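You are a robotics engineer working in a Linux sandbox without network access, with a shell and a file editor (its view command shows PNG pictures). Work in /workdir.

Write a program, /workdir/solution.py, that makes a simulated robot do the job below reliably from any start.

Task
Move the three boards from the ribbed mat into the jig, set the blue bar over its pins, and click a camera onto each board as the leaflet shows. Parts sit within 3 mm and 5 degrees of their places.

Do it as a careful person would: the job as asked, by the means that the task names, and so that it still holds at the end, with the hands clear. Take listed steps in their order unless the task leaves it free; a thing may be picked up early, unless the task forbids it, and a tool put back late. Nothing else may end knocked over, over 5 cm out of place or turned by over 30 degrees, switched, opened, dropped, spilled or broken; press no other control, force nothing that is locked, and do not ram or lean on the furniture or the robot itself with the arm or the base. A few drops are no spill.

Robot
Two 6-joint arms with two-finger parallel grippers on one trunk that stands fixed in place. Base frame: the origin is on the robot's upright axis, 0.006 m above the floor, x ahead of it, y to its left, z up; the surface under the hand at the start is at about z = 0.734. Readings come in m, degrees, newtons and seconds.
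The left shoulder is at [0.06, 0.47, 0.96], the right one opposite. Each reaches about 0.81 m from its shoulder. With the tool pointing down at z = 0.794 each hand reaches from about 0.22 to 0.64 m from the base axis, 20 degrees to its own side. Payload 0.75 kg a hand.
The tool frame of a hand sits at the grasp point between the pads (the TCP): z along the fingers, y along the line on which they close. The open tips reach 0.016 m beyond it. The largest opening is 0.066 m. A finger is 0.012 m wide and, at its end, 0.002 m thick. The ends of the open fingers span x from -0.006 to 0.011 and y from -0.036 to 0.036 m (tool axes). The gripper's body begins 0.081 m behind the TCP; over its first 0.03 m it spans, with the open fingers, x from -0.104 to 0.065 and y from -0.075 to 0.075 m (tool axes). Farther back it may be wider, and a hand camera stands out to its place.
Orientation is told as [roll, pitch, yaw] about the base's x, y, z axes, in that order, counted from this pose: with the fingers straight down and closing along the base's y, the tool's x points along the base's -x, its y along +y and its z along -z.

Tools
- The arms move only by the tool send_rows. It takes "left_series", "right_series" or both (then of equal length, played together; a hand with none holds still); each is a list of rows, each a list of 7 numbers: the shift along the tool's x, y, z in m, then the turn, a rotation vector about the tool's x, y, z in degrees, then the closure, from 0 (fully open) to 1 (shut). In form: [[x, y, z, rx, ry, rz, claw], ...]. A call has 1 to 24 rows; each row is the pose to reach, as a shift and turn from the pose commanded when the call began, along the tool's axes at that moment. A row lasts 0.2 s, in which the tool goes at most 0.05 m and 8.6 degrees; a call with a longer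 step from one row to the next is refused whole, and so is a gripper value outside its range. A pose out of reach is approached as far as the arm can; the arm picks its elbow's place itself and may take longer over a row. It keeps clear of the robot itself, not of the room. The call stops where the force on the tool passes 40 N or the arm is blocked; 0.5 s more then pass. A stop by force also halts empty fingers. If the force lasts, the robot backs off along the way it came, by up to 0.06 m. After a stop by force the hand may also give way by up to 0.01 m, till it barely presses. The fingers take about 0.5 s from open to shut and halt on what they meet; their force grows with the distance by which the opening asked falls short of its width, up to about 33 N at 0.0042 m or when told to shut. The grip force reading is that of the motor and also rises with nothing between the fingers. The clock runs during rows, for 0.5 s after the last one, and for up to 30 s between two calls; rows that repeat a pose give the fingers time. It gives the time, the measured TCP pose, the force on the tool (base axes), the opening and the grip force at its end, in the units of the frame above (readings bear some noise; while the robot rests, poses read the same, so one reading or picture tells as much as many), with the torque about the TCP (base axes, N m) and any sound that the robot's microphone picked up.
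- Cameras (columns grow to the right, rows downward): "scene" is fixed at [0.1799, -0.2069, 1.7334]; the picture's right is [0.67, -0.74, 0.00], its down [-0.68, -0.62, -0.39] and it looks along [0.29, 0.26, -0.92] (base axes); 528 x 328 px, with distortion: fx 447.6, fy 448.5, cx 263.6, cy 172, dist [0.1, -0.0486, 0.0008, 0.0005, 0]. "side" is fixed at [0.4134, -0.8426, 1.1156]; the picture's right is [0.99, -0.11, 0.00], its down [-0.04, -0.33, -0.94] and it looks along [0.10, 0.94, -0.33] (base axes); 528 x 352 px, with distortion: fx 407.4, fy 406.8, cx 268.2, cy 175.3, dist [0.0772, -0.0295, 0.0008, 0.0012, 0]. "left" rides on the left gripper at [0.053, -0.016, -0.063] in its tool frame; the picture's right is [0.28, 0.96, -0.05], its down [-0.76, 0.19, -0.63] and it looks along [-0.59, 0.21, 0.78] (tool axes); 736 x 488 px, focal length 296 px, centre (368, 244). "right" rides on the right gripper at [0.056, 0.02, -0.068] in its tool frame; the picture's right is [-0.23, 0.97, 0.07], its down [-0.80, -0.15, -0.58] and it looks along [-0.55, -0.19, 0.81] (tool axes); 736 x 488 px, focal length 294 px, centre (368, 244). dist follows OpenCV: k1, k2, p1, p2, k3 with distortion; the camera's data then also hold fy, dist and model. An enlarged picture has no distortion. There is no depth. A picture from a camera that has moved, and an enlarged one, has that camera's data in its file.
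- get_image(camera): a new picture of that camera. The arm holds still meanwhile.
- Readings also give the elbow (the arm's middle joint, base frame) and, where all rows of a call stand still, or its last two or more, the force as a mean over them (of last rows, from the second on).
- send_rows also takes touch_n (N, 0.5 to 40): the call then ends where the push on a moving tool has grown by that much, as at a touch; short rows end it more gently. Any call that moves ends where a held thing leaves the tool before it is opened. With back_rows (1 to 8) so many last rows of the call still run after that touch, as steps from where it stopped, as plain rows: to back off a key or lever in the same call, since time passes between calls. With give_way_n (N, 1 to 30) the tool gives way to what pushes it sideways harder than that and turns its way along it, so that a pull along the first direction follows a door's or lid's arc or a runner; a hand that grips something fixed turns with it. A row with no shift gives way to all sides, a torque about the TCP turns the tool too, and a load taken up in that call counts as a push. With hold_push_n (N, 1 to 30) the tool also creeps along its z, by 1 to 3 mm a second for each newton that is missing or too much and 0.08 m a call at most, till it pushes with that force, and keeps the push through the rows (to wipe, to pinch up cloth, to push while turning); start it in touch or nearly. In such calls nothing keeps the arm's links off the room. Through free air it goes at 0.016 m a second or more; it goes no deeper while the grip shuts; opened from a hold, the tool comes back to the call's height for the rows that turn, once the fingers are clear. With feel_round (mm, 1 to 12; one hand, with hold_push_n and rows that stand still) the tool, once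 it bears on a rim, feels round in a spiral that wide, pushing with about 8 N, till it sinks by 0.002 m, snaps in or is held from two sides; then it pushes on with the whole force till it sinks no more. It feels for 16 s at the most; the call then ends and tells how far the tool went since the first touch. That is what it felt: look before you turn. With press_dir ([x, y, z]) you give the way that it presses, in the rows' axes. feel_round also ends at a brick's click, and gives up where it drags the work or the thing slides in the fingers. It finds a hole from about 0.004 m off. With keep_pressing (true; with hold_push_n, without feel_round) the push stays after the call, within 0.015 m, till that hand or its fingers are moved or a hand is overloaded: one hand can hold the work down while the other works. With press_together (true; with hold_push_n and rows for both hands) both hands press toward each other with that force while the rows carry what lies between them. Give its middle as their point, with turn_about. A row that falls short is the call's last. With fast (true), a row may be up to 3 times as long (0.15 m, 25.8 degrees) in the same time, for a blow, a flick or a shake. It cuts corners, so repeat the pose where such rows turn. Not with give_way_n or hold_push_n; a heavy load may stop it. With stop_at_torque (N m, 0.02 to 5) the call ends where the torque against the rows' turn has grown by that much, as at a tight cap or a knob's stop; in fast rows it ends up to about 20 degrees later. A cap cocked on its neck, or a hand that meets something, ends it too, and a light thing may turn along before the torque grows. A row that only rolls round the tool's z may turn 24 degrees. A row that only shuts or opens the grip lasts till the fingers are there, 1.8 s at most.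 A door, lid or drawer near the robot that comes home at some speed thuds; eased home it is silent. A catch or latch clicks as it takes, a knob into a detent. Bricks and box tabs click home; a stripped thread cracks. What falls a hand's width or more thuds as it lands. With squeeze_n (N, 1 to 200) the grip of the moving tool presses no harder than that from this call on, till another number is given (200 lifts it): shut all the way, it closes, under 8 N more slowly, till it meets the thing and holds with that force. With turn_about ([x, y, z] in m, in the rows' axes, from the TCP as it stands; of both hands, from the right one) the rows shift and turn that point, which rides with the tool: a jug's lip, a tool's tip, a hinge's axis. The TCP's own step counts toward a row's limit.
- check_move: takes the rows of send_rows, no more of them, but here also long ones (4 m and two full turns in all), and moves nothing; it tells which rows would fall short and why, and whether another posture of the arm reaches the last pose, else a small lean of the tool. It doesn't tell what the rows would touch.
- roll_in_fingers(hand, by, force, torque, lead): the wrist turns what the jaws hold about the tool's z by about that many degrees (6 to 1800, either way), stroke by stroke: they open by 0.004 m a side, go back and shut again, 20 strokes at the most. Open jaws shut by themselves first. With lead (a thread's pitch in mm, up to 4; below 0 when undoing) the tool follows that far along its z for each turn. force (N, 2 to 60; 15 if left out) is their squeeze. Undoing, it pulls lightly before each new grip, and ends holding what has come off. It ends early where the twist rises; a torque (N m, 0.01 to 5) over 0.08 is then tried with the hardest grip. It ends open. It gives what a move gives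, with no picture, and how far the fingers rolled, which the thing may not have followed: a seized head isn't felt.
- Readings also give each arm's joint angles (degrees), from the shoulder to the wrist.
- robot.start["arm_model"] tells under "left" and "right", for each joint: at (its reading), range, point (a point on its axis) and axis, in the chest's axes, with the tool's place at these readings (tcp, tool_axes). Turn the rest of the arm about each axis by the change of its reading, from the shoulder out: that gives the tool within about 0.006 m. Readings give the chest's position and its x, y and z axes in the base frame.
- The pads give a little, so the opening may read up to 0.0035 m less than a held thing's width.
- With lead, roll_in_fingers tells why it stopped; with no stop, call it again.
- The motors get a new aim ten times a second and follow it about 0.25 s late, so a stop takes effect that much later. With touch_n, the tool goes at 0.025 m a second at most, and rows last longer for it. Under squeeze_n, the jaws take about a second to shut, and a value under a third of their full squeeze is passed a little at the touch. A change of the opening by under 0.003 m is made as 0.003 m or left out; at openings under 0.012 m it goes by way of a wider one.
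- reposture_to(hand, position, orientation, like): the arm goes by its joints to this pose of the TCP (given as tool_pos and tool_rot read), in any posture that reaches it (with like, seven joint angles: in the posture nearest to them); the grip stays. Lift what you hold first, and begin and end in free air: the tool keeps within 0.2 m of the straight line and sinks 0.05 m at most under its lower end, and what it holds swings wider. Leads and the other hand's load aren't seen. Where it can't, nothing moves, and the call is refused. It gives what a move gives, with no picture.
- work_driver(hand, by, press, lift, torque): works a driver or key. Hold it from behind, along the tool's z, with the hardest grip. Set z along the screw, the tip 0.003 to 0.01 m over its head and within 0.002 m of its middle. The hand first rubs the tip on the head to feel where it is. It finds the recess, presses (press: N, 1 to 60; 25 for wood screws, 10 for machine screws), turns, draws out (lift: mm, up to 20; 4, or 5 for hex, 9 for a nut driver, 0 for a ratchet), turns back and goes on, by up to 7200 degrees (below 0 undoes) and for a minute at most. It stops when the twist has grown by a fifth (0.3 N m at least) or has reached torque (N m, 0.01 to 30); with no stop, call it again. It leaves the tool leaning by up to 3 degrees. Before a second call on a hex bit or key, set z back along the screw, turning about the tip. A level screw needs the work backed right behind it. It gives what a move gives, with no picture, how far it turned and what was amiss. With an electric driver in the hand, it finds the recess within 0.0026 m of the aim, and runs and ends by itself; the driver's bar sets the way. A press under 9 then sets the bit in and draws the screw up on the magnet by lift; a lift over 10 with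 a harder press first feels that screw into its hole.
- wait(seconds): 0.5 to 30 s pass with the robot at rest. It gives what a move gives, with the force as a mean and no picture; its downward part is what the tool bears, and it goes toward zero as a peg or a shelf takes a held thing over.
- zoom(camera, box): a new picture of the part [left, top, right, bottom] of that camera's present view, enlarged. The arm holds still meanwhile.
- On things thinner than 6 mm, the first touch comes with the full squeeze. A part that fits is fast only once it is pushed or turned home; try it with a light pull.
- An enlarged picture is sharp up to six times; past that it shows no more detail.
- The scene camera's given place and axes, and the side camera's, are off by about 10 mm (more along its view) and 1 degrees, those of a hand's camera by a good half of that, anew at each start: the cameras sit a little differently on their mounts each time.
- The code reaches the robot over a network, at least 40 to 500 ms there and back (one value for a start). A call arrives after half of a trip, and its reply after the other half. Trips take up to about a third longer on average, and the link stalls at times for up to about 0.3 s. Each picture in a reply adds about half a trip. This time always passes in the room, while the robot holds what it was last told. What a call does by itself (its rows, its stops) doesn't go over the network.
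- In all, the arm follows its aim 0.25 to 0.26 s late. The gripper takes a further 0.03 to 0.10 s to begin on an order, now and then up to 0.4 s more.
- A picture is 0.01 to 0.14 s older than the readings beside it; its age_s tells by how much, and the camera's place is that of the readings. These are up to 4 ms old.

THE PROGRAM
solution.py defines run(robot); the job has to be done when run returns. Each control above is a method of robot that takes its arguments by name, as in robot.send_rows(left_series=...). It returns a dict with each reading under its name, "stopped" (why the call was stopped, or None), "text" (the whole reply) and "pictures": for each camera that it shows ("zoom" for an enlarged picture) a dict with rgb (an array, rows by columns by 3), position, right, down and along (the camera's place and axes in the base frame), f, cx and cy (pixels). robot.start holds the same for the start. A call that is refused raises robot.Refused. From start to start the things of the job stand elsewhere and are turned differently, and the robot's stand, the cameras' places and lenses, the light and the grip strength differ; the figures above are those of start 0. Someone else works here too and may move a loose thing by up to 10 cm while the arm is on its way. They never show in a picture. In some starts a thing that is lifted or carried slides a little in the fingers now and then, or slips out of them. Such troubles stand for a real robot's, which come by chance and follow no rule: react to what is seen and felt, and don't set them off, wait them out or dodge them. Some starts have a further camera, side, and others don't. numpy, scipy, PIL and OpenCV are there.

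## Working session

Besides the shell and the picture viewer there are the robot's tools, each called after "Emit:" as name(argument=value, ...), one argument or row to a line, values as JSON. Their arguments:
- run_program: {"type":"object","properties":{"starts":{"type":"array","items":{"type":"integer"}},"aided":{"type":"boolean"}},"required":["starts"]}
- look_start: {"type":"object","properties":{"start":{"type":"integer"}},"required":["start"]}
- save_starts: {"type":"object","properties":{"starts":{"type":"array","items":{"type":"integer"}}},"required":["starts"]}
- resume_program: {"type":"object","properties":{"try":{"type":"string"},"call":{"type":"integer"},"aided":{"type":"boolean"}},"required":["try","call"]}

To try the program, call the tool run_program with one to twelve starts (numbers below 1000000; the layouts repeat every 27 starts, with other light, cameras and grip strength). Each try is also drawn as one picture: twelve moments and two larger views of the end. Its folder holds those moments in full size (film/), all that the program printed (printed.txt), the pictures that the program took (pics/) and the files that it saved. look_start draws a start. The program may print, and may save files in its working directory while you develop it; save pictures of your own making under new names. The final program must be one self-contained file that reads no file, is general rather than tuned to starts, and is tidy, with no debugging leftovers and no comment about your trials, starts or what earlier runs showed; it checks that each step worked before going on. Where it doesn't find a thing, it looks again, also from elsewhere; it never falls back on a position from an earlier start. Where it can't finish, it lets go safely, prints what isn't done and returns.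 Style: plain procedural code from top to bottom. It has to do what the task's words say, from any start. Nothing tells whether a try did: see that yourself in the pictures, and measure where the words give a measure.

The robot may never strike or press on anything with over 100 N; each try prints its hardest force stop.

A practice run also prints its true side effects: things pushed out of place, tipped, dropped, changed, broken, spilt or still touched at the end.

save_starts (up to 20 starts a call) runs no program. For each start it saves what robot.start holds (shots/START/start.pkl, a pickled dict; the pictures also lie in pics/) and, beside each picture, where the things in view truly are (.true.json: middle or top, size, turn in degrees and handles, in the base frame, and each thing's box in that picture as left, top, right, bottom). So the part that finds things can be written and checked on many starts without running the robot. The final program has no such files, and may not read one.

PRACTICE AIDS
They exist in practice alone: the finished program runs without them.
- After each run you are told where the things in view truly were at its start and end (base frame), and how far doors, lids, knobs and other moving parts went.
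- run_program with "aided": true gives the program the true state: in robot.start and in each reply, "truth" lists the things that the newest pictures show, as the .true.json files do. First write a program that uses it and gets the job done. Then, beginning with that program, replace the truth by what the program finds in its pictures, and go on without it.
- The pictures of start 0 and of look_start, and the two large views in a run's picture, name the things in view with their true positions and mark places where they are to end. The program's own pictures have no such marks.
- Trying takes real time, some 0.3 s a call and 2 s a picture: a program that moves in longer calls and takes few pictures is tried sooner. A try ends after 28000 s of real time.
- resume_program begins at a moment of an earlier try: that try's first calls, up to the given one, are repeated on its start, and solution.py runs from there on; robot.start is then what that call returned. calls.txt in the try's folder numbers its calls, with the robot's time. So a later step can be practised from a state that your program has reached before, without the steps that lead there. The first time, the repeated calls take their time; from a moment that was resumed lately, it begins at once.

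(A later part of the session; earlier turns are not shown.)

```bash
cd /workdir && cat job.py
```

```text
from mot import *

# ---------------------------------------------------------------- the things of the job
# Boxes are x0, x1, y0, y1, z0, z1 in the thing's own frame. A grip is the hand's pose in that frame.


def make_grips(point, leans, flips=(0, 180), headings=(0,)):
    """Grips across the thing's y axis, with the fingers' lowest corner at the point; all is then turned by each heading."""
    return np.array([pose(turn=(0, 0, heading)) @ pose(np.add(point, (corner, 0, abs(corner))), (0, -lean, 0)) @ pose(turn=(0, 0, flip)) @ DOWN
                     for lean, corner in zip(leans, 5 * np.sin(np.radians(leans))) for flip in flips for heading in headings])


def make_tilts(rolls, pitches=(0,)):
    return np.array([pose(turn=(roll, pitch, 0)) for roll in rolls for pitch in pitches])


def laying_out(*steps):
    """A lifted board's printer hangs from its hinge, so the board comes down nose up and backwards to lay it out."""
    return [pose((61 + ahead, 0, height), (0, -tilt, 0)) @ pose((-61, 0, 0)) for ahead, height, tilt in steps]


BOARD = {"name": "board", "stages": [(BOARD_ROUGH, 1.5), (BOARD_FINE, .3)], "tops": (20, 45), "sway": 2, "apart": 45, "field": 150,
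         "boxes": [(-62, 61, -31, 31, -5.5, 4), (61, 130, -41, 41, -5.5, 35), (61, 100, -41, 41, -66, 0)], "foot": 6.3,
         "grips": np.vstack([make_grips((4, .45, -4.2), range(-15, 46, 5)), make_grips((4, .45, -4.2), (-35, -25), flips=(0,))]),
         "width": 61, "opening": WIDEST, "squeezes": (200,), "take_tilts": make_tilts((-2, 0, 2)), "put_tilts": make_tilts(range(-6, 7, 3)),
         "travel": 145, "way_in": laying_out((25, 62, 15), (0, 42, 8), (0, 24, 0)),
         "way_down": laying_out((70, 80, 15), (30, 52, 15), (0, 31, 0), (0, 15, 0)),
         "descent": (12, 7), "play": .6, "seating": ((7, 2), (7, 4)), "proud": 1.2, "slack": 2}
BAR = {"name": "bar", "stages": [(BAR_EDGES, 2), (BAR_EDGES, .6)], "tops": (17, 45), "sway": .05, "apart": 100, "field": 200,
       "boxes": [(-152, 152, -8, 8, -15, 0)], "foot": 17,
       "grips": make_grips((-77, 0, -10), (0, 5, 10), flips=(180,), headings=(0, 180)),
       "width": 16, "opening": 36, "squeezes": (200,), "take_tilts": make_tilts(range(-15, 16, 5)), "put_tilts": make_tilts(range(-15, 16, 5)),
       "travel": 110, "way_in": [pose((0, 0, 54)), pose((0, 0, 38))], "way_down": [pose((0, 0, 20))],
       "descent": (30, 26), "play": .6, "seating": ((5, 2), (5, 3), (5, 4)), "proud": 2, "slack": 8}
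CAMERA = {"name": "camera", "stages": [(MODULE_EDGES, .5), (MODULE_EDGES, .2)], "tops": (9, 28, 47), "sway": 2, "apart": 25, "field": 70,
          "boxes": [(-17.4, -13.5, -8.1, 3.1, -.3, .9), (-13.5, -4, -3.1, 3.1, -.3, .4), (-4.2, 4.2, -4.2, 4.2, -.3, 4.5)], "foot": .3,
          "grips": make_grips((0, 0, .8), range(-30, 46, 5)),
          "width": 8.3, "opening": 17, "squeezes": (6, 32), "take_tilts": make_tilts(range(-12, 13, 4), (-5, 0, 5)),
          "put_tilts": make_tilts(range(-14, 15, 2), range(-10, 11, 5)),
          "travel": 95, "way_in": [pose((0, 0, 28)), pose((0, 0, 14))], "way_down": [pose((0, 0, 18))],
          "descent": (7,), "play": .8, "seating": ((2, 0),), "proud": 2.4, "slack": 1.2}
JIG = {"name": "jig", "stages": [(JIG_EDGES, 3), (JIG_EDGES, .6)], "posts": JIG_POSTS, "covers": [], "tops": (8,), "apart": 100, "sway": 2,
       "boxes": [(-106, 106, -156, 156, -8, 21), (-86, -70, 134, 150, 0, 44), (-86, -70, -150, -134, 0, 44)]}
REST = {"name": "module rest", "stages": [(REST_EDGES, 2), (REST_EDGES, .7)], "tops": (15,), "apart": 100, "sway": 2,
        "boxes": [(-48, 48, -52, 52, -15, 0)]}
ON_LENS = make_grips((0, 0, 4.4), range(20, 51, 5), flips=(180,), headings=range(-60, 61, 15))
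IN_SLOT = [pose((-30, y, 16)) for y in SLOTS]
ON_PINS = [pose((-77.8, 0, 32), (0, 0, turn)) for turn in (90, -90)]
ON_BOARD = pose((46.77, -5.02, 1.35))
PLATFORM = (np.eye(4), (-500, 185, -800, 800, 0, 842))
BEHIND_JIG = (160, 600, -900, 900, 0, 300)
MAT_UNDER_BOARD = (-80, 80, -50, 50, -20, -6)
BENCH_POINTS = [(490, 230), (500, -100), (340, -150), (500, -340), (350, 90), (500, 80), (430, 380), (380, -380), (600, 330), (600, -420)]
TRAVEL_HEIGHT = 100
TRIES = 16


def corners_of(box):
    return np.array(list(product(box[:2], box[2:4], box[4:])))


def offset_between(a, b):
    """Distance and angle between two poses."""
    return norm((a - b)[:3, 3]), norm(turn_of(inv(a) @ b))


def things_of(cell, kind):
    return [thing for thing in cell["things"] if thing["kind"]["name"] == kind["name"]]


# ---------------------------------------------------------------- planning


def obstacles(cell, but=None):
    return cell["fixed"] + [(thing["place"], box) for thing in cell["things"] if thing is not but for box in thing["kind"]["boxes"]]


def clearance(places, points, blocks):
    """For each of the places, how near the points that ride on it come to any block."""
    room = np.full(len(places), 100.0)
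    for frame, (x0, x1, y0, y1, _, top) in blocks:
        relative = inv(frame) @ places
        x, y, z = np.swapaxes(relative[:, :3, :3] @ points.T + relative[:, :3, 3:], 0, 1)
        room = np.minimum(room, np.max([x0 - x, x - x1, y0 - y, y - y1, z - top], axis=0).min(1))
    return room


def hand_points(opening):
    body = [(x, side * y, -depth) for side in (1, -1)
            for x, y, depth in (*product((28, -28), (15, 30, 45, 60, 75), [80]), (-106, 25, 111), (-85, 25, 118), (56, 28, 72), (66, 28, 88))]
    corners = np.vstack([finger_corners(opening, side, (25, 36, 47, 58, 69)) for side in (1, -1)])
    return np.vstack([body, corners, (corners[::2] + corners[1::2]) / 2])


def outline_points(kind):
    return np.array([(x, y, box[4]) for box in kind["boxes"] for x in np.linspace(*box[:2], 7) for y in np.linspace(*box[2:4], 3)])


def backed_off(hands, height):
    """Hand poses that much higher: the first 30 mm straight up, the rest half way back along the fingers."""
    hands = np.array(hands)
    slant = np.maximum(np.asarray(height) - 30, 0)[..., None] / 2
    hands[..., :2, 3] += slant * hands[..., :2, 2] / hands[..., 2:3, 2]
    hands[..., 2, 3] += height
    return hands


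def aloft(cell, hands, height=TRAVEL_HEIGHT):
    return backed_off(hands, np.maximum(cell["bench"] + height - hands[..., 2, 3], 0))


def strain(cell, side, thing, places, grips, way=()):
    """Grows as taking the thing, or putting it by that way, brings the hand near the arm's limits or other things."""
    kind = thing["kind"]
    stations = [places @ step @ grips for step in (*way[:1], np.eye(4))]
    reach = np.min([spare_reach(side, hands) for hands in stations + [aloft(cell, stations[0], kind["travel"])]], axis=0)
    room = np.min([clearance(hands, hand_points(kind["opening"]), obstacles(cell, thing)) for hands in stations], axis=0)
    return np.exp(np.minimum((12 - reach) / 5, 20)) + np.exp(np.minimum((8 - room) / 4, 20))


def awkwardness(grips):
    """Fingers that stand upright hold best, and a camera that looks straight down sees best."""
    lean, slant = np.degrees(np.arccos(np.clip(-grips[:, 2, :3] @ [[0, -.6], [0, 0], [1, .8]], -1, 1))).T
    return (lean / 40) ** 2 + (slant / 42) ** 4


def eased(cell, side, thing, place, grips, way=()):
    """For each grip, the least strain with the thing at the place, and the slight tilt that gives it."""
    tilts = thing["kind"]["put_tilts" if way else "take_tilts"]
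    costs = np.array([(norm(turn_of(tilt)) / 3) ** 2 + strain(cell, side, thing, place @ tilt, grips, way) for tilt in tilts])
    return costs.min(0), tilts[costs.argmin(0)]


def winding(side, hands):
    """The turn of the wrist's last joint, scaled so that a change of it counts as a cost."""
    return joints_for(side, hands.reshape(-1, 4, 4))[:, 5] / 200


def free_spots(cell, thing):
    """Places on the bare bench for the thing, and how cramped each is."""
    kind = thing["kind"]
    spots = np.array([pose((x, y, cell["bench"] + kind["foot"]), (0, 0, yaw))
                      for x in range(250, 480, 20) for y in range(-300, 301, 25) for yaw in range(0, 360, 15)])
    blocks = [block for block in obstacles(cell, thing) if block is not cell["floor"]]
    room = np.min([clearance(spots @ pose((ahead, 0, 0)), outline_points(kind) * (1, 1, 0) - (0, 0, 50), blocks)
                   for ahead in (0, kind["way_down"][0][0, 3] * 0.6)], axis=0)
    free = room >= min(15, room.max())
    return spots[free], np.exp((30 - room[free]) / 8)


def plan(cell, thing, seats):
    """The best arm and grip for moving the thing, and its seat; or a free spot, if it has to be taken anew there."""
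    kind = thing["kind"]
    if "grip" in thing:
        grips, takes = np.array([thing["grip"], *kind["grips"]]), {(thing["side"], 0): 0}
    else:
        grips = kind["grips"]
        takes = {(side, i): cost for side in SHOULDERS
                 for i, cost in enumerate(awkwardness(grips) + eased(cell, side, thing, thing["place"], grips)[0])}
    puts, ways = [], []
    for side, seat in product(SHOULDERS, seats):
        goal = cell["jig"]["place"] @ seat
        wound = winding(side, goal @ grips)
        carrying = abs(wound - winding(side, thing["place"] @ grips)) + 6 * thing.get("misses", 0)
        for i, cost in enumerate(awkwardness(grips) + eased(cell, side, thing, goal, grips, kind["way_in"])[0]):
            puts.append((cost, side, i, wound[i]))
            ways.append({"cost": takes.get((side, i), np.inf) + carrying[i] + cost, "side": side, "grip": grips[i], "seat": seat})
    relay_cost = 4 + 4 * thing.get("relays", 0) + 4 * ("grip" in thing)
    if min(way["cost"] for way in ways) > min(takes.values()) + min(puts)[0] + relay_cost:
        spots, cramped = free_spots(cell, thing)
        onward = np.min([cost + strain(cell, side, thing, spots, grips[i]) + abs(wound - winding(side, spots @ grips[i]))
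                         for cost, side, i, wound in sorted(puts)[:5]], axis=0)
        for side, i in sorted(takes, key=takes.get)[:8]:
            carrying = abs(winding(side, spots @ grips[i]) - winding(side, thing["place"] @ grips[i]))
            costs = takes[side, i] + carrying + strain(cell, side, thing, spots, grips[i], kind["way_down"]) + cramped + onward
            ways.append({"cost": relay_cost + costs.min(), "side": side, "grip": grips[i], "spot": spots[costs.argmin()]})
    return min(ways, key=lambda way: way["cost"])


# ---------------------------------------------------------------- moving about


def travel(cell, arm, goal, height=TRAVEL_HEIGHT, load=()):
    """Takes the hand to the goal at travel height, turning it round in the open if need be."""
    side = arm["side"]
    if arm["hand"][2, 3] < cell["bench"] + height - 15:
        withdraw(cell, arm, height)
    start, routes = arm["hand"], []
    for spin in (0, 1, -1):
        routes.append(direct := between(start, goal, 30, spin))
        for skip in (0, len(direct) // 4):
            turning = np.array(direct[skip:len(direct) - skip])
            turning[:, :2, 3] = 390, 0.6 * SHOULDERS[side][1]
            routes.append([*between(start, turning[0], 30), *turning[1:], *between(turning[-1], goal, 30)])
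    points = np.vstack([hand_points(arm["width"]), *load])

    def merit(route):
        hands = np.array([start, *route])
        jump = abs(np.diff(joints_for(side, hands), axis=0)).max()
        return min(10, spare_reach(side, hands[1:]).min(), clearance(hands[1:], points, cell["fixed"]).min(), 40 - jump) - len(route) / 20

    drive(arm, joints_for(side, np.array(max(routes, key=merit))), 45)


def withdraw(cell, arm, height):
    glide(arm, raised(arm["hand"], 30), aloft(cell, arm["hand"], max(height, arm["hand"][2, 3] + 31 - cell["bench"])))


def park(cell, arm):
    place = pose((300, 1.1 * SHOULDERS[arm["side"]][1], 950)) @ DOWN
    if offset_between(arm["hand"], place)[0] > 30:
        travel(cell, arm, place)


def use(cell, side):
    """The arm of that side, with the other one out of its way."""
    park(cell, cell["arms"]["left" if side == "right" else "right"])
    return cell["arms"][side]


def lower(arm, distance, step):
    """Lowers the hand till it bears on something; tells whether it does."""
    start = arm["hand"]
    while start[2, 3] - arm["hand"][2, 3] < distance:
        height = arm["hand"][2, 3]
        nudge(arm, raised(start, height - start[2, 3] - step), free=False)
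        if height - arm["hand"][2, 3] < step / 2:
            return True
    return False


# ---------------------------------------------------------------- looking


def hide_thing(view, thing):
    for box in thing["kind"]["boxes"]:
        hide(view, apply(thing["place"], corners_of(box)))


def sight(arm, kind, guesses, reach, twist, cover=None):
    """Looks closely for a thing near the guesses; gives its pose and how well it was made out."""
    edges = kind["stages"][-1][0]
    view = look(arm, apply(guesses[0], np.vstack([edges[:, :3] + (x, y, 0) for x in (-reach, reach) for y in (-reach, reach)])))
    if cover:
        hide_thing(view, cover)
    return home_in(view, kind, guesses, reach, twist)


def locate(arm, thing, reach, twist=4, cover=None, others=()):
    """Brings the thing's place up to date; others are further poses that it may have."""
    guesses = [raised(thing["place"], height) for height in (0, -10, 10) if abs(height) < reach]
    place, share = sight(arm, thing["kind"], [*guesses, *others], reach, twist, cover)
    if share < 0.4:
        raise Mishap(f"the {thing['kind']['name']} was not seen where it was expected")
    thing["place"] = place


def on_sample_card(view, place):
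    ring = pixels(view, apply(inv(view["pose"]) @ place, disc(0, 0, -5, 39, YELLOW, 36)[None, :, :3]))
    return yellow(sample(view["rgb"], ring)).sum() >= 4


def discover(cell, arm, view, kind, guesses, count):
    """Adds the things of the kind that lie at the guesses, each checked in an enlarged picture, till that many are known."""
    shape, grain = kind["stages"][0]
    for guess in guesses:
        known = things_of(cell, kind)
        place, share = fit([(view, shape)], guess, grain * np.array([4, 3, 2, 1.4, 1]), (15, 15, 8, kind["sway"], 2, 10))
        if len(known) < count and share > 0.6 and all(
                offset_between(thing["place"], place)[0] > max(kind["apart"], 45 * ("seat" in thing)) for thing in known):
            place, share = sight(arm, kind, [place, place @ pose(turn=(0, 0, 180))], 5 * grain, 5)
            if share > 0.55 and not on_sample_card(view, place) and all(offset_between(thing["place"], place)[0] > 15 for thing in known):
                cell["things"].append({"kind": kind, "place": place})


def overlook(cell, side, point, height):
    """Brings the hand to where its camera looks down on the point between the fingers."""
    arm = use(cell, side)
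    x, y = point - SHOULDERS[side][:2]
    out = np.clip(np.hypot(x, y) - 0.25 * height, 260, 560 - 0.2 * height)
    open_to(arm, WIDEST)
    travel(cell, arm, pose((*SHOULDERS[side][:2], cell["bench"] + height), (0, 0, np.degrees(np.arctan2(y, x))))
< truncated lines 283-316 >
...ay):
    """Nudges the hand till it stands at the goal; it isn't lifted for a trifle, as the shoulder jerks when it turns back."""
    sunk = 0
    for tries in range(10):
        nudge(arm, raised(goal, sunk))
        *aside, above = (arm["hand"] - goal)[:3, 3]
        if norm(aside) < play * 1.1 ** tries and abs(above) < height_play + tries / 4:
            return
        if above > 8:
            break
        sunk = above if -height_play < above < 0 else 0
    raise Mishap("the hand did not get to its goal")


def touch(arm, goal):
    """Sets the hand down on what lies under it at the goal."""
    for _ in range(5):
        close_in(arm, raised(goal, 5), 1, 2.5)
        nudge(arm, raised(goal, -1.5), free=False)
        if offset_between(arm["hand"], goal)[0] < 1.6:
            return
    raise Mishap("the fingers did not land where they should")


def approach(cell, arm, thing, grip):
    """Brings the open hand to just above its grip on the thing, looking at the thing anew at each stop."""
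    open_to(arm, WIDEST)
    travel(cell, arm, aloft(cell, thing["place"] @ backed_off(grip, 70)))
    locate(arm, thing, 32, 10)
    glide(arm, thing["place"] @ backed_off(grip, 40))
    locate(arm, thing, 8)
    open_to(arm, thing["kind"]["opening"])
    glide(arm, thing["place"] @ raised(grip, 16))
    locate(arm, thing, 4)
    close_in(arm, thing["place"] @ raised(grip, 9), 1.5, 3)
    locate(arm, thing, 2, 2)


def grasp(cell, arm, thing, grip):
    tilt = eased(cell, arm["side"], thing, thing["place"], grip[None])[1][0]
    approach(cell, arm, thing, tilt @ grip)
    before = thing["place"]
    close_in(arm, before @ tilt @ grip, 1.5, 1)
    locate(arm, thing, 3)
    if (inv(before) @ thing["place"])[2, 2] < 0.998:
        raise Mishap(f"a finger has tipped the {thing['kind']['name']}")
    for squeeze in thing["kind"]["squeezes"]:
        set_opening(arm, 0, squeeze_n=squeeze)
    thing.update(grip=inv(thing["place"] @ tilt) @ arm["hand"], side=arm["side"])
    check_hold(arm, thing)


def holds(arm, thing):
    return abs(arm["width"] - thing["kind"]["width"] + 1) < 3.5


def check_hold(arm, thing):
    """Measures how the thing sits in the fingers; it may have slid or turned between them."""
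    if not holds(arm, thing):
        raise Mishap(f"the {thing['kind']['name']} is not in the fingers")
    thing["place"], *turned = (arm["hand"] @ pose(turn=(0, turn, 0)) @ inv(thing["grip"]) for turn in (0, 7, -7, 14, -14, 21, -21))
    locate(arm, thing, 5, others=turned)
    thing["grip"] = inv(thing["place"]) @ arm["hand"]


def carry(cell, arm, thing, goal):
    kind, grip = thing["kind"], thing["grip"]
    travel(cell, arm, aloft(cell, goal @ grip, kind["travel"]), kind["travel"], [apply(inv(grip), outline_points(kind))])


def let_go(arm, thing):
    """Beside a snapped camera the fingers have little room and would lift its board, so they first slide out backwards."""
    bear_down(arm, 0)
    grip = thing.pop("grip")
    thing.update(place=arm["hand"] @ inv(grip), misses=0)
    if snapped(arm):
        set_opening(arm, arm["width"] + 3.4)
        glide(arm, thing["place"] @ pose((-9, 0, 0)) @ grip)
    else:
        set_opening(arm, thing["kind"]["opening"])
    glide(arm, raised(arm["hand"], 30))


def set_down(cell, arm, thing, spot):
    way = thing["kind"]["way_down"]
    carry(cell, arm, thing, spot @ way[0])
    glide(arm, *(spot @ step @ thing["grip"] for step in way))
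    if not lower(arm, 40, 5):
        raise Mishap("the bench was not felt")
    let_go(arm, thing)
    thing["relays"] = thing.get("relays", 0) + 1


def snapped(arm):
    return "snap" in arm["heard"]


def seat_offset(arm, thing, jig, seat, reach):
    """How the thing lies to its seat, both seen from where the hand stands."""
    if "grip" in thing:
        check_hold(arm, thing)
    else:
        locate(arm, thing, reach)
    locate(arm, jig, reach, 2 + reach / 5, thing)
    return inv(jig["place"] @ seat) @ thing["place"]


def on_seat(cell, arm, thing, seat):
    """Tells whether the thing is seen to lie on its seat by itself."""
    thing["place"] = cell["jig"]["place"] @ seat
    set_opening(arm, WIDEST)
    try:
        offset = seat_offset(arm, thing, cell["jig"], seat, 16)
    except Mishap:
        return False
    return norm(offset[:2, 3]) < 2.5 and offset[2, 3] < thing["kind"]["proud"] + 0.8 and norm(turn_of(offset)) < 4


def check_seat(cell, arm, thing, seat):
    if not on_seat(cell, arm, thing, seat):
        raise Mishap(f"the {thing['kind']['name']} is not seen on its seat")


def press_home(arm, thing, jig, seat, vigour):
    """Presses the held thing down; tells whether it is seen to touch its seat."""
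    kind = thing["kind"]
    for force, radius in kind["seating"]:
        bear_down(arm, vigour * force)
        if radius:
            rattle(arm, vigour * radius)
        offset = seat_offset(arm, thing, jig, seat, 3)
        lowest = apply(offset, corners_of(kind["boxes"][0]) * (.8, .8, 0))[:, 2].min()
        if snapped(arm) or lowest < kind["proud"] and norm([*offset[:2, 3], yaw_of(offset) / 2.5]) < vigour * kind["slack"]:
            return True
    return False


def click(arm, forces):
    """Presses harder and harder till a camera's plug is heard to snap in."""
    for force in forces:
        if not snapped(arm):
            bear_down(arm, force)


def tamp(cell, arm, camera):
    """Presses a camera that lies on its socket home with the shut fingers, from where the arm can press best."""
    grip = ON_LENS[np.argmin(awkwardness(ON_LENS) + strain(cell, arm["side"], camera, camera["place"], ON_LENS))]
    approach(cell, arm, camera, grip)
    set_opening(arm, 0)
    touch(arm, camera["place"] @ grip)
    click(arm, (5, 10, 15, 20, 26, 32))
    bear_down(arm, 0)
    glide(arm, raised(arm["hand"], 30))
    if not snapped(arm):
        raise Mishap("the camera did not snap in")


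def tilted_seat(cell, thing, seat):
    """The seat, tilted where that brings it within the arm's reach."""
    return seat @ eased(cell, thing["side"], thing, cell["jig"]["place"] @ seat, thing["grip"][None], thing["kind"]["way_in"])[1][0]


def lookout(cell, arm, thing, place):
    """Where to carry the thing, near the place, so that it and the fingers leave much of the jig in view."""
    jig, view = cell["jig"], {**arm["lens"], "pose": arm["hand"] @ arm["mount"], "open": arm["lens"]["open"].copy()}
    hide_fingers(view, arm)
    hide_thing(view, thing)
    shifts, shown = np.array(list(product((0, -40, -80), range(-80, 81, 40), [0]))), []
    hands = aloft(cell, np.array([pose(shift) @ place @ thing["grip"] for shift in shifts]), thing["kind"]["travel"])
    for camera in inv(jig["place"]) @ hands @ arm["mount"]:
        edges = shape_from(camera[:3, 3], jig["kind"]["stages"][0][0], jig["kind"])
        shown.append(sample(view["open"], pixels(view, apply(inv(camera), edges[None, :, :3]))).sum())
    merits = np.minimum(shown, 300) - norm(shifts, axis=1) / 2 + 10 * np.minimum(spare_reach(arm["side"], hands), 5)
    return pose(shifts[np.argsort(-merits)[2 * thing.get("misses", 0) % 7]]) @ place


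def bring_over(cell, arm, thing, seat):
    """Carries the held thing to just above its seat, unless it all but lies there; gives the seat as the hand can reach it."""
    kind, jig = thing["kind"], cell["jig"]
    if offset_between(jig["place"] @ seat, thing["place"])[0] < 35:
        distance, angle = offset_between(np.eye(4), seat_offset(arm, thing, jig, seat, 32))
        if distance < 9 and angle < 20:
            return tilted_seat(cell, thing, seat)
    carry(cell, arm, thing, lookout(cell, arm, thing, jig["place"] @ tilted_seat(cell, thing, seat) @ kind["way_in"][0]))
    seat_offset(arm, thing, jig, seat, 32 + 10 * thing.get("misses", 0))
    goal = tilted_seat(cell, thing, seat)
    carry(cell, arm, thing, jig["place"] @ goal @ kind["way_in"][0])
    for steps, reach in (kind["way_in"][:1], 14), (kind["way_in"][1:], 8):
        glide(arm, *(jig["place"] @ goal @ step @ thing["grip"] for step in steps))
        seat_offset(arm, thing, jig, seat, reach)
    return goal


def set_in(cell, arm, thing, seat):
    """Puts the held thing on its seat in the jig, guided by the hand's camera."""
    kind, jig, goal = thing["kind"], cell["jig"], bring_over(cell, arm, thing, seat)
    for vigour in (1, 1.2, 1.4, 1.6):
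        for height in kind["descent"]:
            close_in(arm, raised(jig["place"] @ goal @ thing["grip"], height), kind["play"] + (height - kind["descent"][-1]) / 5, 2)
            seat_offset(arm, thing, jig, seat, 2)
        nudge(arm, raised(jig["place"] @ goal @ thing["grip"], -0.5), free=False)
        if press_home(arm, thing, jig, seat, vigour):
            break
        bear_down(arm, 0)
        glide(arm, raised(arm["hand"], kind["descent"][0]))
    else:
        raise Mishap(f"the {kind['name']} does not go home")
    if kind is CAMERA and offset_between(seat, goal)[1] < 6:
        click(arm, (8, 13, 18))
    let_go(arm, thing)
    if kind is CAMERA and not snapped(arm):
        check_seat(cell, arm, thing, seat)
        tamp(cell, arm, thing)
    check_seat(cell, arm, thing, seat)


def recover(cell, arm, thing):
    """Gets the hand clear after a mishap and looks for the thing if it is lost; gives a list of what there is to go on with."""
    kind = thing["kind"]
    if "grip" in thing and (snapped(arm) or not holds(arm, thing)):
        let_go(arm, thing)
    withdraw(cell, arm, kind["travel"])
    take_aim(arm)
    if "grip" in thing:
        thing.update(place=arm["hand"] @ inv(thing["grip"]), misses=thing.get("misses", 0) + 1)
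    if "grip" in thing or snapped(arm):
        return [thing]
    cell["things"] = [other for other in cell["things"] if other is not thing]
    return search(cell, kind, 1, thing["place"], arm["side"])


def bring(cell, kind, seats, chosen=()):
    """Brings the handiest thing of the kind to one of the seats, by way of the bench if no one grip suits both ends.

    Gives the thing, and whether it was seen on its seat: a camera that has snapped in is never taken off again."""
    upset = False
    for _ in range(TRIES):
        try:
            if upset:
                chosen = recover(cell, arm, thing)
                if snapped(arm):
                    break
            things, upset = chosen or [thing for thing in things_of(cell, kind) if "seat" not in thing], False
            if not things:
                survey(cell, [(kind, len(things_of(cell, kind)) + 1)], BENCH_POINTS, 2 * kind["field"])
                continue
            way, thing = min(((plan(cell, thing, seats), thing) for thing in things), key=lambda pair: pair[0]["cost"])
            arm, upset = use(cell, way["side"]), True
            arm["heard"] = ""
            if "grip" not in thing:
                grasp(cell, arm, thing, way["grip"])
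            if "seat" in way:
                set_in(cell, arm, thing, way["seat"])
            else:
                set_down(cell, arm, thing, way["spot"])
            chosen, upset = [thing], False
            if "seat" in way:
                break
        except Mishap as mishap:
            print("Trying again, as", mishap)
    else:
        raise Mishap(f"no {kind['name']} could be put in its place")
    thing["seat"] = way["seat"]
    return thing, not upset


def load_jig(jig, thing, added):
    """A seated thing hides some of the jig's edges, while the added ones, its own, from now on help to find the jig."""
    kind, seen = jig["kind"], inv(jig["place"]) @ thing["place"]
    thing["seat"] = seat = pose((*seen[:2, 3], thing["seat"][2, 3]), (0, 0, yaw_of(seen)))
    jig["kind"] = {**kind, "covers": kind["covers"] + [(seat, box) for box in thing["kind"]["boxes"]],
                   "stages": [(np.vstack([edges, moved(more, seat)]), min(grain, 2)) for (edges, grain), more in zip(kind["stages"], added)]}


# ---------------------------------------------------------------- the job


def set_up(cell):
    for arm in cell["arms"].values():
        take_aim(arm)
        park(cell, arm)
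    for side, arm in cell["arms"].items():
        if not calibrate(arm) and not any(calibrate(overlook(cell, side, point, 200)) for point in np.array(BENCH_POINTS[:5])):
            raise Mishap(f"the {side} fingers were not made out")
    if not survey(cell, [(BOARD, 3), (JIG, 1), (BAR, 1), (REST, 1)], BENCH_POINTS, 300):
        raise Mishap("not all things were found")
    cell["jig"] = things_of(cell, JIG)[0]
    cell["bench"] = np.mean([thing["place"][2, 3] - thing["kind"]["tops"][0] for thing in cell["things"]])
    cell["floor"] = (np.eye(4), (-2000, 2000, -2000, 2000, 0, cell["bench"]))
    cell["fixed"] += [cell["floor"], (cell["jig"]["place"], BEHIND_JIG)]
    cell["fixed"] += [(pose((ahead, 0, 0)) @ board["place"], MAT_UNDER_BOARD) for board in things_of(cell, BOARD) for ahead in (0, 60)]


def work(cell, undone):
    for seat in IN_SLOT[sum("seat" in board for board in things_of(cell, BOARD)):]:
        load_jig(cell["jig"], bring(cell, BOARD, [seat])[0], (BOARD_ROUGH, np.vstack([BOARD_ROUGH, BOARD_FINE])))
        undone.pop(0)
    if "seat" not in things_of(cell, BAR)[0]:
        load_jig(cell["jig"], bring(cell, BAR, ON_PINS)[0], (BAR_EDGES[::3], BAR_EDGES[:0]))
        undone.pop(0)
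    if not things_of(cell, CAMERA):
        search(cell, CAMERA, 4, things_of(cell, REST)[0]["place"])
    boards = sorted(things_of(cell, BOARD), key=lambda board: -board["seat"][1, 3])
    for number, board in list(enumerate(boards, 1))[sum("seat" in camera for camera in things_of(cell, CAMERA)):]:
        camera, seen = bring(cell, CAMERA, [board["seat"] @ ON_BOARD])
        last = camera
        if not seen and not on_seat(cell, cell["arms"][camera["side"]], board, board["seat"]):
            last = bring(cell, BOARD, [board["seat"]], [board])[0]
        if seen or on_seat(cell, cell["arms"][last["side"]], camera, camera["seat"]):
            undone.remove(f"camera {number}")


def clear_hands(cell):
    """Puts down what is still held and takes both hands out of the way."""
    for thing in cell["things"]:
        if "grip" in thing:
            spots, cramped = free_spots(cell, thing)
            costs = cramped + strain(cell, thing["side"], thing, spots, thing["grip"], thing["kind"]["way_down"])
            set_down(cell, cell["arms"][thing["side"]], thing, spots[costs.argmin()])
    for arm in cell["arms"].values():
        park(cell, arm)


def run(robot):
    cell = {"arms": {side: make_arm(robot, side) for side in SHOULDERS}, "things": [], "bench": 740.0, "fixed": [PLATFORM]}
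    undone = ["board 1", "board 2", "board 3", "the bar", "camera 1", "camera 2", "camera 3"]
    try:
        set_up(cell)
        work(cell, undone)
    except Mishap as mishap:
        print("Giving up, as", mishap)
    try:
        clear_hands(cell)
    except Mishap as mishap:
        print("The hands are not clear, as", mishap)
    print("Not done: " + ", ".join(undone) if undone else "Done.")
```

```bash
cd /workdir && sed -n 280,320p job.py; cat mot.py
```

```text
    out = np.clip(np.hypot(x, y) - 0.25 * height, 260, 560 - 0.2 * height)
    open_to(arm, WIDEST)
    travel(cell, arm, pose((*SHOULDERS[side][:2], cell["bench"] + height), (0, 0, np.degrees(np.arctan2(y, x))))
           @ pose((out, arm["mount"][1, 3] * height / 120, 0)) @ DOWN)
    return arm


def survey(cell, wanted, points, reach, side=None):
    """Looks round one point after another till the wanted number of each kind is known; tells whether it is."""
    for point in np.array(points):
        if all(len(things_of(cell, kind)) >= count for kind, count in wanted):
            break
        arm = overlook(cell, side or ("left" if point[1] > 0 else "right"), point, min(reach + 80, 280))
        centre = pose((*point, cell["bench"]))
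        view = look(arm, apply(centre, corners_of((-reach - 15, reach + 15) * 2 + (0, 15))))
        for kind, count in wanted:
            for top in kind["tops"] if "jig" in cell else kind["tops"][:1]:
                if len(things_of(cell, kind)) < count:
                    shape, grain = kind["stages"][0]
                    discover(cell, arm, view, kind, scan(view, shape, raised(centre, top), reach, 180, grain * (1 + (reach > 150) / 2), 2 * count), count)
            if kind is BOARD and "jig" in cell:
                discover(cell, arm, view, kind, tumbled_boards(view, cell["bench"]), count)
    return all(len(things_of(cell, kind)) >= count for kind, count in wanted)


def search(cell, kind, count, place, side=None):
    """Looks for that many further things of the kind at the place and all round it; gives those found."""
    known = len(things_of(cell, kind))
    points = [place[:2, 3] + 1.3 * kind["field"] * np.array(step) for step in sorted(product((0, -1, 1), repeat=2), key=norm)]
    survey(cell, [(kind, known + count)], points, kind["field"], side)
    return things_of(cell, kind)[known:]


# ---------------------------------------------------------------- handling


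def close_in(arm, goal, play, height_play):
    """Nudges the hand till it stands at the goal; it isn't lifted for a trifle, as the shoulder jerks when it turns back."""
    sunk = 0
    for tries in range(10):
        nudge(arm, raised(goal, sunk))
from vis import *

# ---------------------------------------------------------------- the arms
# Hand poses are those of the middle of the finger tips, with the axes of the tool.

TIP = pose((2.05, 0, 16))
DOWN = pose(turn=(0, 180, 0))
SHOULDERS = {"left": np.array([60, 470, 960]), "right": np.array([60, -470, 960])}
UPPER_ARM, FOREARM, WRIST = 305.8, 300.0, pose((0, 0, 199.7)) @ TIP
WIDEST = 66
CARRIER = np.array([(x, y, -depth) for x, depth, outer in ((-26, 53, 30), (8, 62, 30), (10, 85, 48), (-26, 100, 48)) for y in (5, outer)])
STIFFNESS = np.array([43, 265, 227, 78, 37, 10])


class Mishap(Exception):
    """A step did not work out."""


def wrist_of(side, hands):
    return (hands @ inv(WRIST))[..., :3, 3] - SHOULDERS[side]


def joints_for(side, hands):
    x, y, z = wrist_of(side, hands).T
    bend = np.arccos(np.clip((x * x + y * y + z * z - UPPER_ARM ** 2 - FOREARM ** 2) / (2 * UPPER_ARM * FOREARM), -1, 1))
    swing = np.arctan2(y, x)
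    lift = np.arctan2(np.hypot(x, y), z) - np.arctan2(FOREARM * np.sin(bend), UPPER_ARM + FOREARM * np.cos(bend))
    forearm = Rotation.from_euler("ZY", np.c_[swing, lift + bend])
    return np.degrees(np.c_[swing, lift, bend, (forearm.inv() * Rotation.from_matrix(hands[:, :3, :3])).as_euler("ZYZ")])


def hand_at(side, q):
    return (pose(SHOULDERS[side], (0, 0, q[0])) @ pose(turn=(0, q[1], 0)) @ pose((0, 0, UPPER_ARM), (0, q[2], 0))
            @ pose((0, 0, FOREARM), (0, 0, q[3])) @ pose(turn=(0, q[4], 0)) @ pose(turn=(0, 0, q[5])) @ WRIST)


def spare_reach(side, hands):
    """How far each hand pose is from the arm's limits, in about mm."""
    q = joints_for(side, hands)
    return np.min([598 - norm(wrist_of(side, hands), axis=1), 2 * (81 - q[:, 1]), 2 * (q[:, 4] - 12), 2 * (124 - q[:, 4]),
                   2 * (172 - abs(q[:, 5]))], axis=0)


def note(arm, reply):
    side = arm["side"]
    turn = Rotation.from_euler("xyz", reply[side + "_tool_rot"], degrees=True).as_rotvec(degrees=True)
    arm["hand"] = pose(1000 * np.array(reply[side + "_tool_pos"]), turn) @ DOWN @ TIP
    arm["width"] = 1000 * reply[side + "_width"]
    arm["reply"] = reply


def give(q):
    """How far the joints sag under the arm's weight, and how far friction holds them back."""
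    out = UPPER_ARM * np.sin(np.radians(q[1])) + FOREARM * np.sin(np.radians(q[1] + q[2]))
    return np.array([0, out / 380, .5, 0, .1, 0]), np.array([.27, out / 640, .45, .03, .05, .15])


def joints_now(arm):
    return joints_for(arm["side"], arm["hand"][None])[0]


def call(arm, control, **arguments):
    try:
        return getattr(arm["robot"], control)(**arguments)
    except arm["robot"].Refused as refusal:
        raise Mishap(f"the robot refused a call: {refusal}") from None


def take_aim(arm):
    """Gives the arm an absolute aim where it stands, from which later rows are counted."""
    position, orientation, angles = (list(arm["reply"][arm["side"] + name]) for name in ("_tool_pos", "_tool_rot", "_joint angles"))
    reply = call(arm, "reposture_to", hand=arm["side"], position=position, orientation=orientation, like=angles)
    arm["aim"], arm["trim"] = arm["hand"], np.zeros(6)
    note(arm, reply)


def send(arm, aims, **options):
    for first in range(0, len(aims), 24):
        steps = [TIP @ inv(arm["aim"]) @ aim @ inv(TIP) for aim in aims[first:first + 24]]
        rows = [[*(step[:3, 3] / 1000).tolist(), *turn_of(step).tolist(), arm["claw"]] for step in steps]
        note(arm, call(arm, "send_rows", **{arm["side"] + "_series": rows}, **options))
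        arm["aim"] = aims[first:first + 24][-1]
        arm["heard"] += arm["reply"]["text"]
        if arm["reply"]["stopped"]:
            arm["aim"] = arm["hand"]
            raise Mishap(f"the {arm['side']} arm was stopped: {arm['reply']['stopped']}")


def drive(arm, angles, step, free=True):
    """Leads the joints through the angles, aiming each ahead by its sag and its friction; in free air it learns the rest."""
    side, start = arm["side"], joints_now(arm)
    ways = np.clip(np.diff([start, *angles], axis=0) * len(angles) / 0.03, -1, 1)
    aims = [arm["aim"]]
    for q, way in zip(angles, ways):
        sag, friction = give(q)
        aims += between(aims[-1], hand_at(side, q + arm["trim"] - sag + friction * way), step)
    send(arm, aims[1:] + aims[-1:] * 3)
    if free:
        reached = joints_now(arm)
        lead = angles[-1] + friction * ways[-1] - reached
        moved = (reached - start) * ways[-1] > 0.12
        arm["trim"] += 0.3 * np.clip(lead - np.where(moved, friction * ways[-1], np.clip(lead, -friction, friction)), -1, 1)


def glide(arm, *goals):
    path = [hand for start, end in zip((arm["hand"], *goals), goals) for hand in between(start, end, 6)]
    drive(arm, joints_for(arm["side"], np.array(path)), 12)


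def nudge(arm, goal, free=True):
    """A short exact move: the sticky swing and elbow joints rest, so the hand may tilt a little."""
    side, q, moving = arm["side"], joints_now(arm), [1, 3, 4, 5]
    start = q.copy()
    for _ in range(3):
        hands = [hand_at(side, angles) for angles in (q, *(q + 0.1 * np.eye(6)[moving]))]
        misses = np.array([[*(goal - hand)[:3, 3], turn_of(goal @ inv(hand))[2]] for hand in hands])
        q[moving] += 0.1 * np.linalg.solve((misses[0] - misses[1:]).T, misses[0])
    if q[1] > start[1] - 0.1:
        q[1] = max(q[1], start[1] + 0.03)
    drive(arm, [q], 1, free)


def bear_down(arm, force):
    """Aims the soft joints so far past where they stand that the finger tips press straight down with the force."""
    q = joints_now(arm)
    heights = np.array([hand_at(arm["side"], angles)[2, 3] for angles in (q, *(q + np.eye(6)))])
    levers = (heights[0] - heights[1:]) / np.radians(1) / 1000
    drive(arm, [q + np.degrees(force * levers / STIFFNESS)], 4, free=False)


def rattle(arm, radius):
    """Circles and twists the hand a little as it bears down, so that what it holds slides off a chamfer."""
    position, upright = arm["aim"][:3, 3], pose(turn=turn_of(arm["aim"]))
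    circles = [pose(position + radius * np.array([np.cos(angle), np.sin(angle), 0]), (0, 0, radius / 3 * np.sin(1.5 * angle))) @ upright
               for angle in np.arange(16) * np.pi / 4]
    send(arm, circles + [arm["aim"]] * 2)


def between(start, end, step, spin=0):
    """Poses on the straight way to end; the turn about the vertical is made spin whole turns longer."""
    change = Rotation.from_matrix(end[:3, :3] @ start[:3, :3].T).as_quat(canonical=True)
    yaw = 2 * np.degrees(np.arctan2(change[2], change[3])) + 360 * spin
    tilt = turn_of(pose(turn=(0, 0, -yaw)) @ end @ inv(start))
    shift = end[:3, 3] - start[:3, 3]
    count = int(max(norm(shift) / step, np.hypot(yaw, norm(tilt)) / 6)) + 1
    upright = pose(turn=turn_of(start))
    return [pose(start[:3, 3] + k * shift, (0, 0, k * yaw)) @ pose(turn=k * tilt) @ upright
            for k in np.arange(1, count + 1) / count]


def open_to(arm, width):
    """Sets the opening that the fingers take during the next move."""
    arm["claw"] = float(np.clip(1 - width / WIDEST, 0, 1))


def set_opening(arm, width, **options):
    open_to(arm, width)
    send(arm, [arm["aim"]] * 3, **options)


# ---------------------------------------------------------------- the hand cameras


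def hide(view, points):
    """Leaves out the part of the view that a body with these corners covers."""
    outline = cv2.convexHull(np.int32(pixels(view, apply(inv(view["pose"]), points))))
    cv2.fillConvexPoly(view["open"], outline, 0)


def finger_corners(width, side, depths):
    return np.array([(x, side * (width / 2 + y), -d) for d in depths
                     for x in (5.3 + .2 * d, -5.3 - .353 * d) for y in (.096 * d - .3, 1.9 + .45 * d)])


def hide_fingers(view, arm):
    for side in (1, -1):
        hide(view, apply(arm["hand"], finger_corners(arm["width"], side, (-.3, 70))))
        hide(view, apply(arm["hand"], (CARRIER + (0, arm["width"] / 2, 0)) * (1, side, 1)))


def look(arm, points=None, fingers=False):
    """A picture of the hand's camera, enlarged to the points if there are any."""
    camera, lens = arm["hand"] @ arm["mount"], arm["lens"]
    if points is None:
        picture = call(arm, "get_image", camera=arm["side"])["pictures"][arm["side"]]
    else:
        size = np.array(lens["open"].shape[::-1])
        at = np.clip(pixels(lens, apply(inv(camera), points)), 0, size)
        extent = size * np.clip((np.ptp(at, axis=0) / size).max(), 1 / 6, 1)
        corner = np.clip((at.min(0) + at.max(0) - extent) / 2, 0, size - extent)
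        picture = call(arm, "zoom", camera=arm["side"], box=[*corner.tolist(), *(corner + extent).tolist()])["pictures"]["zoom"]
    view = {**make_view(picture), "pose": camera}
    if not fingers:
        hide_fingers(view, arm)
    return view


def calibrate(arm):
    """Finds the camera's true place on the hand from the outline of the fingers; tells whether they were made out."""
    given = arm["hand"] @ inv(TIP)
    shape, leeway = fingers_shape(arm["width"]), (6, 6, 8, .3, .3, .3)
    wide = look(arm, fingers=True)
    tool, _ = max((fit([(wide, shape)], given, (12, 10, 8, 6, 4, 3, 2, 1), leeway, given @ pose(shift))
                   for shift in product((-15, -5, 5, 15), repeat=3)), key=lambda result: result[1])
    close = look(arm, apply(tool, shape[shape[:, 2] > 0, :3]), fingers=True)
    tool, share = fit([(wide, shape), (close, shape)], given, (1, .6, .4, .3), leeway, tool)
    if share > 0.6:
        arm["mount"] = inv(tool @ TIP) @ wide["pose"]
    return share > 0.6


def make_arm(robot, side):
    arm = {"robot": robot, "side": side, "claw": 0.0, "heard": "", "lens": make_view(robot.start["pictures"][side])}
    note(arm, robot.start)
    arm["mount"] = inv(arm["hand"]) @ arm["lens"]["pose"]
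    return arm
```

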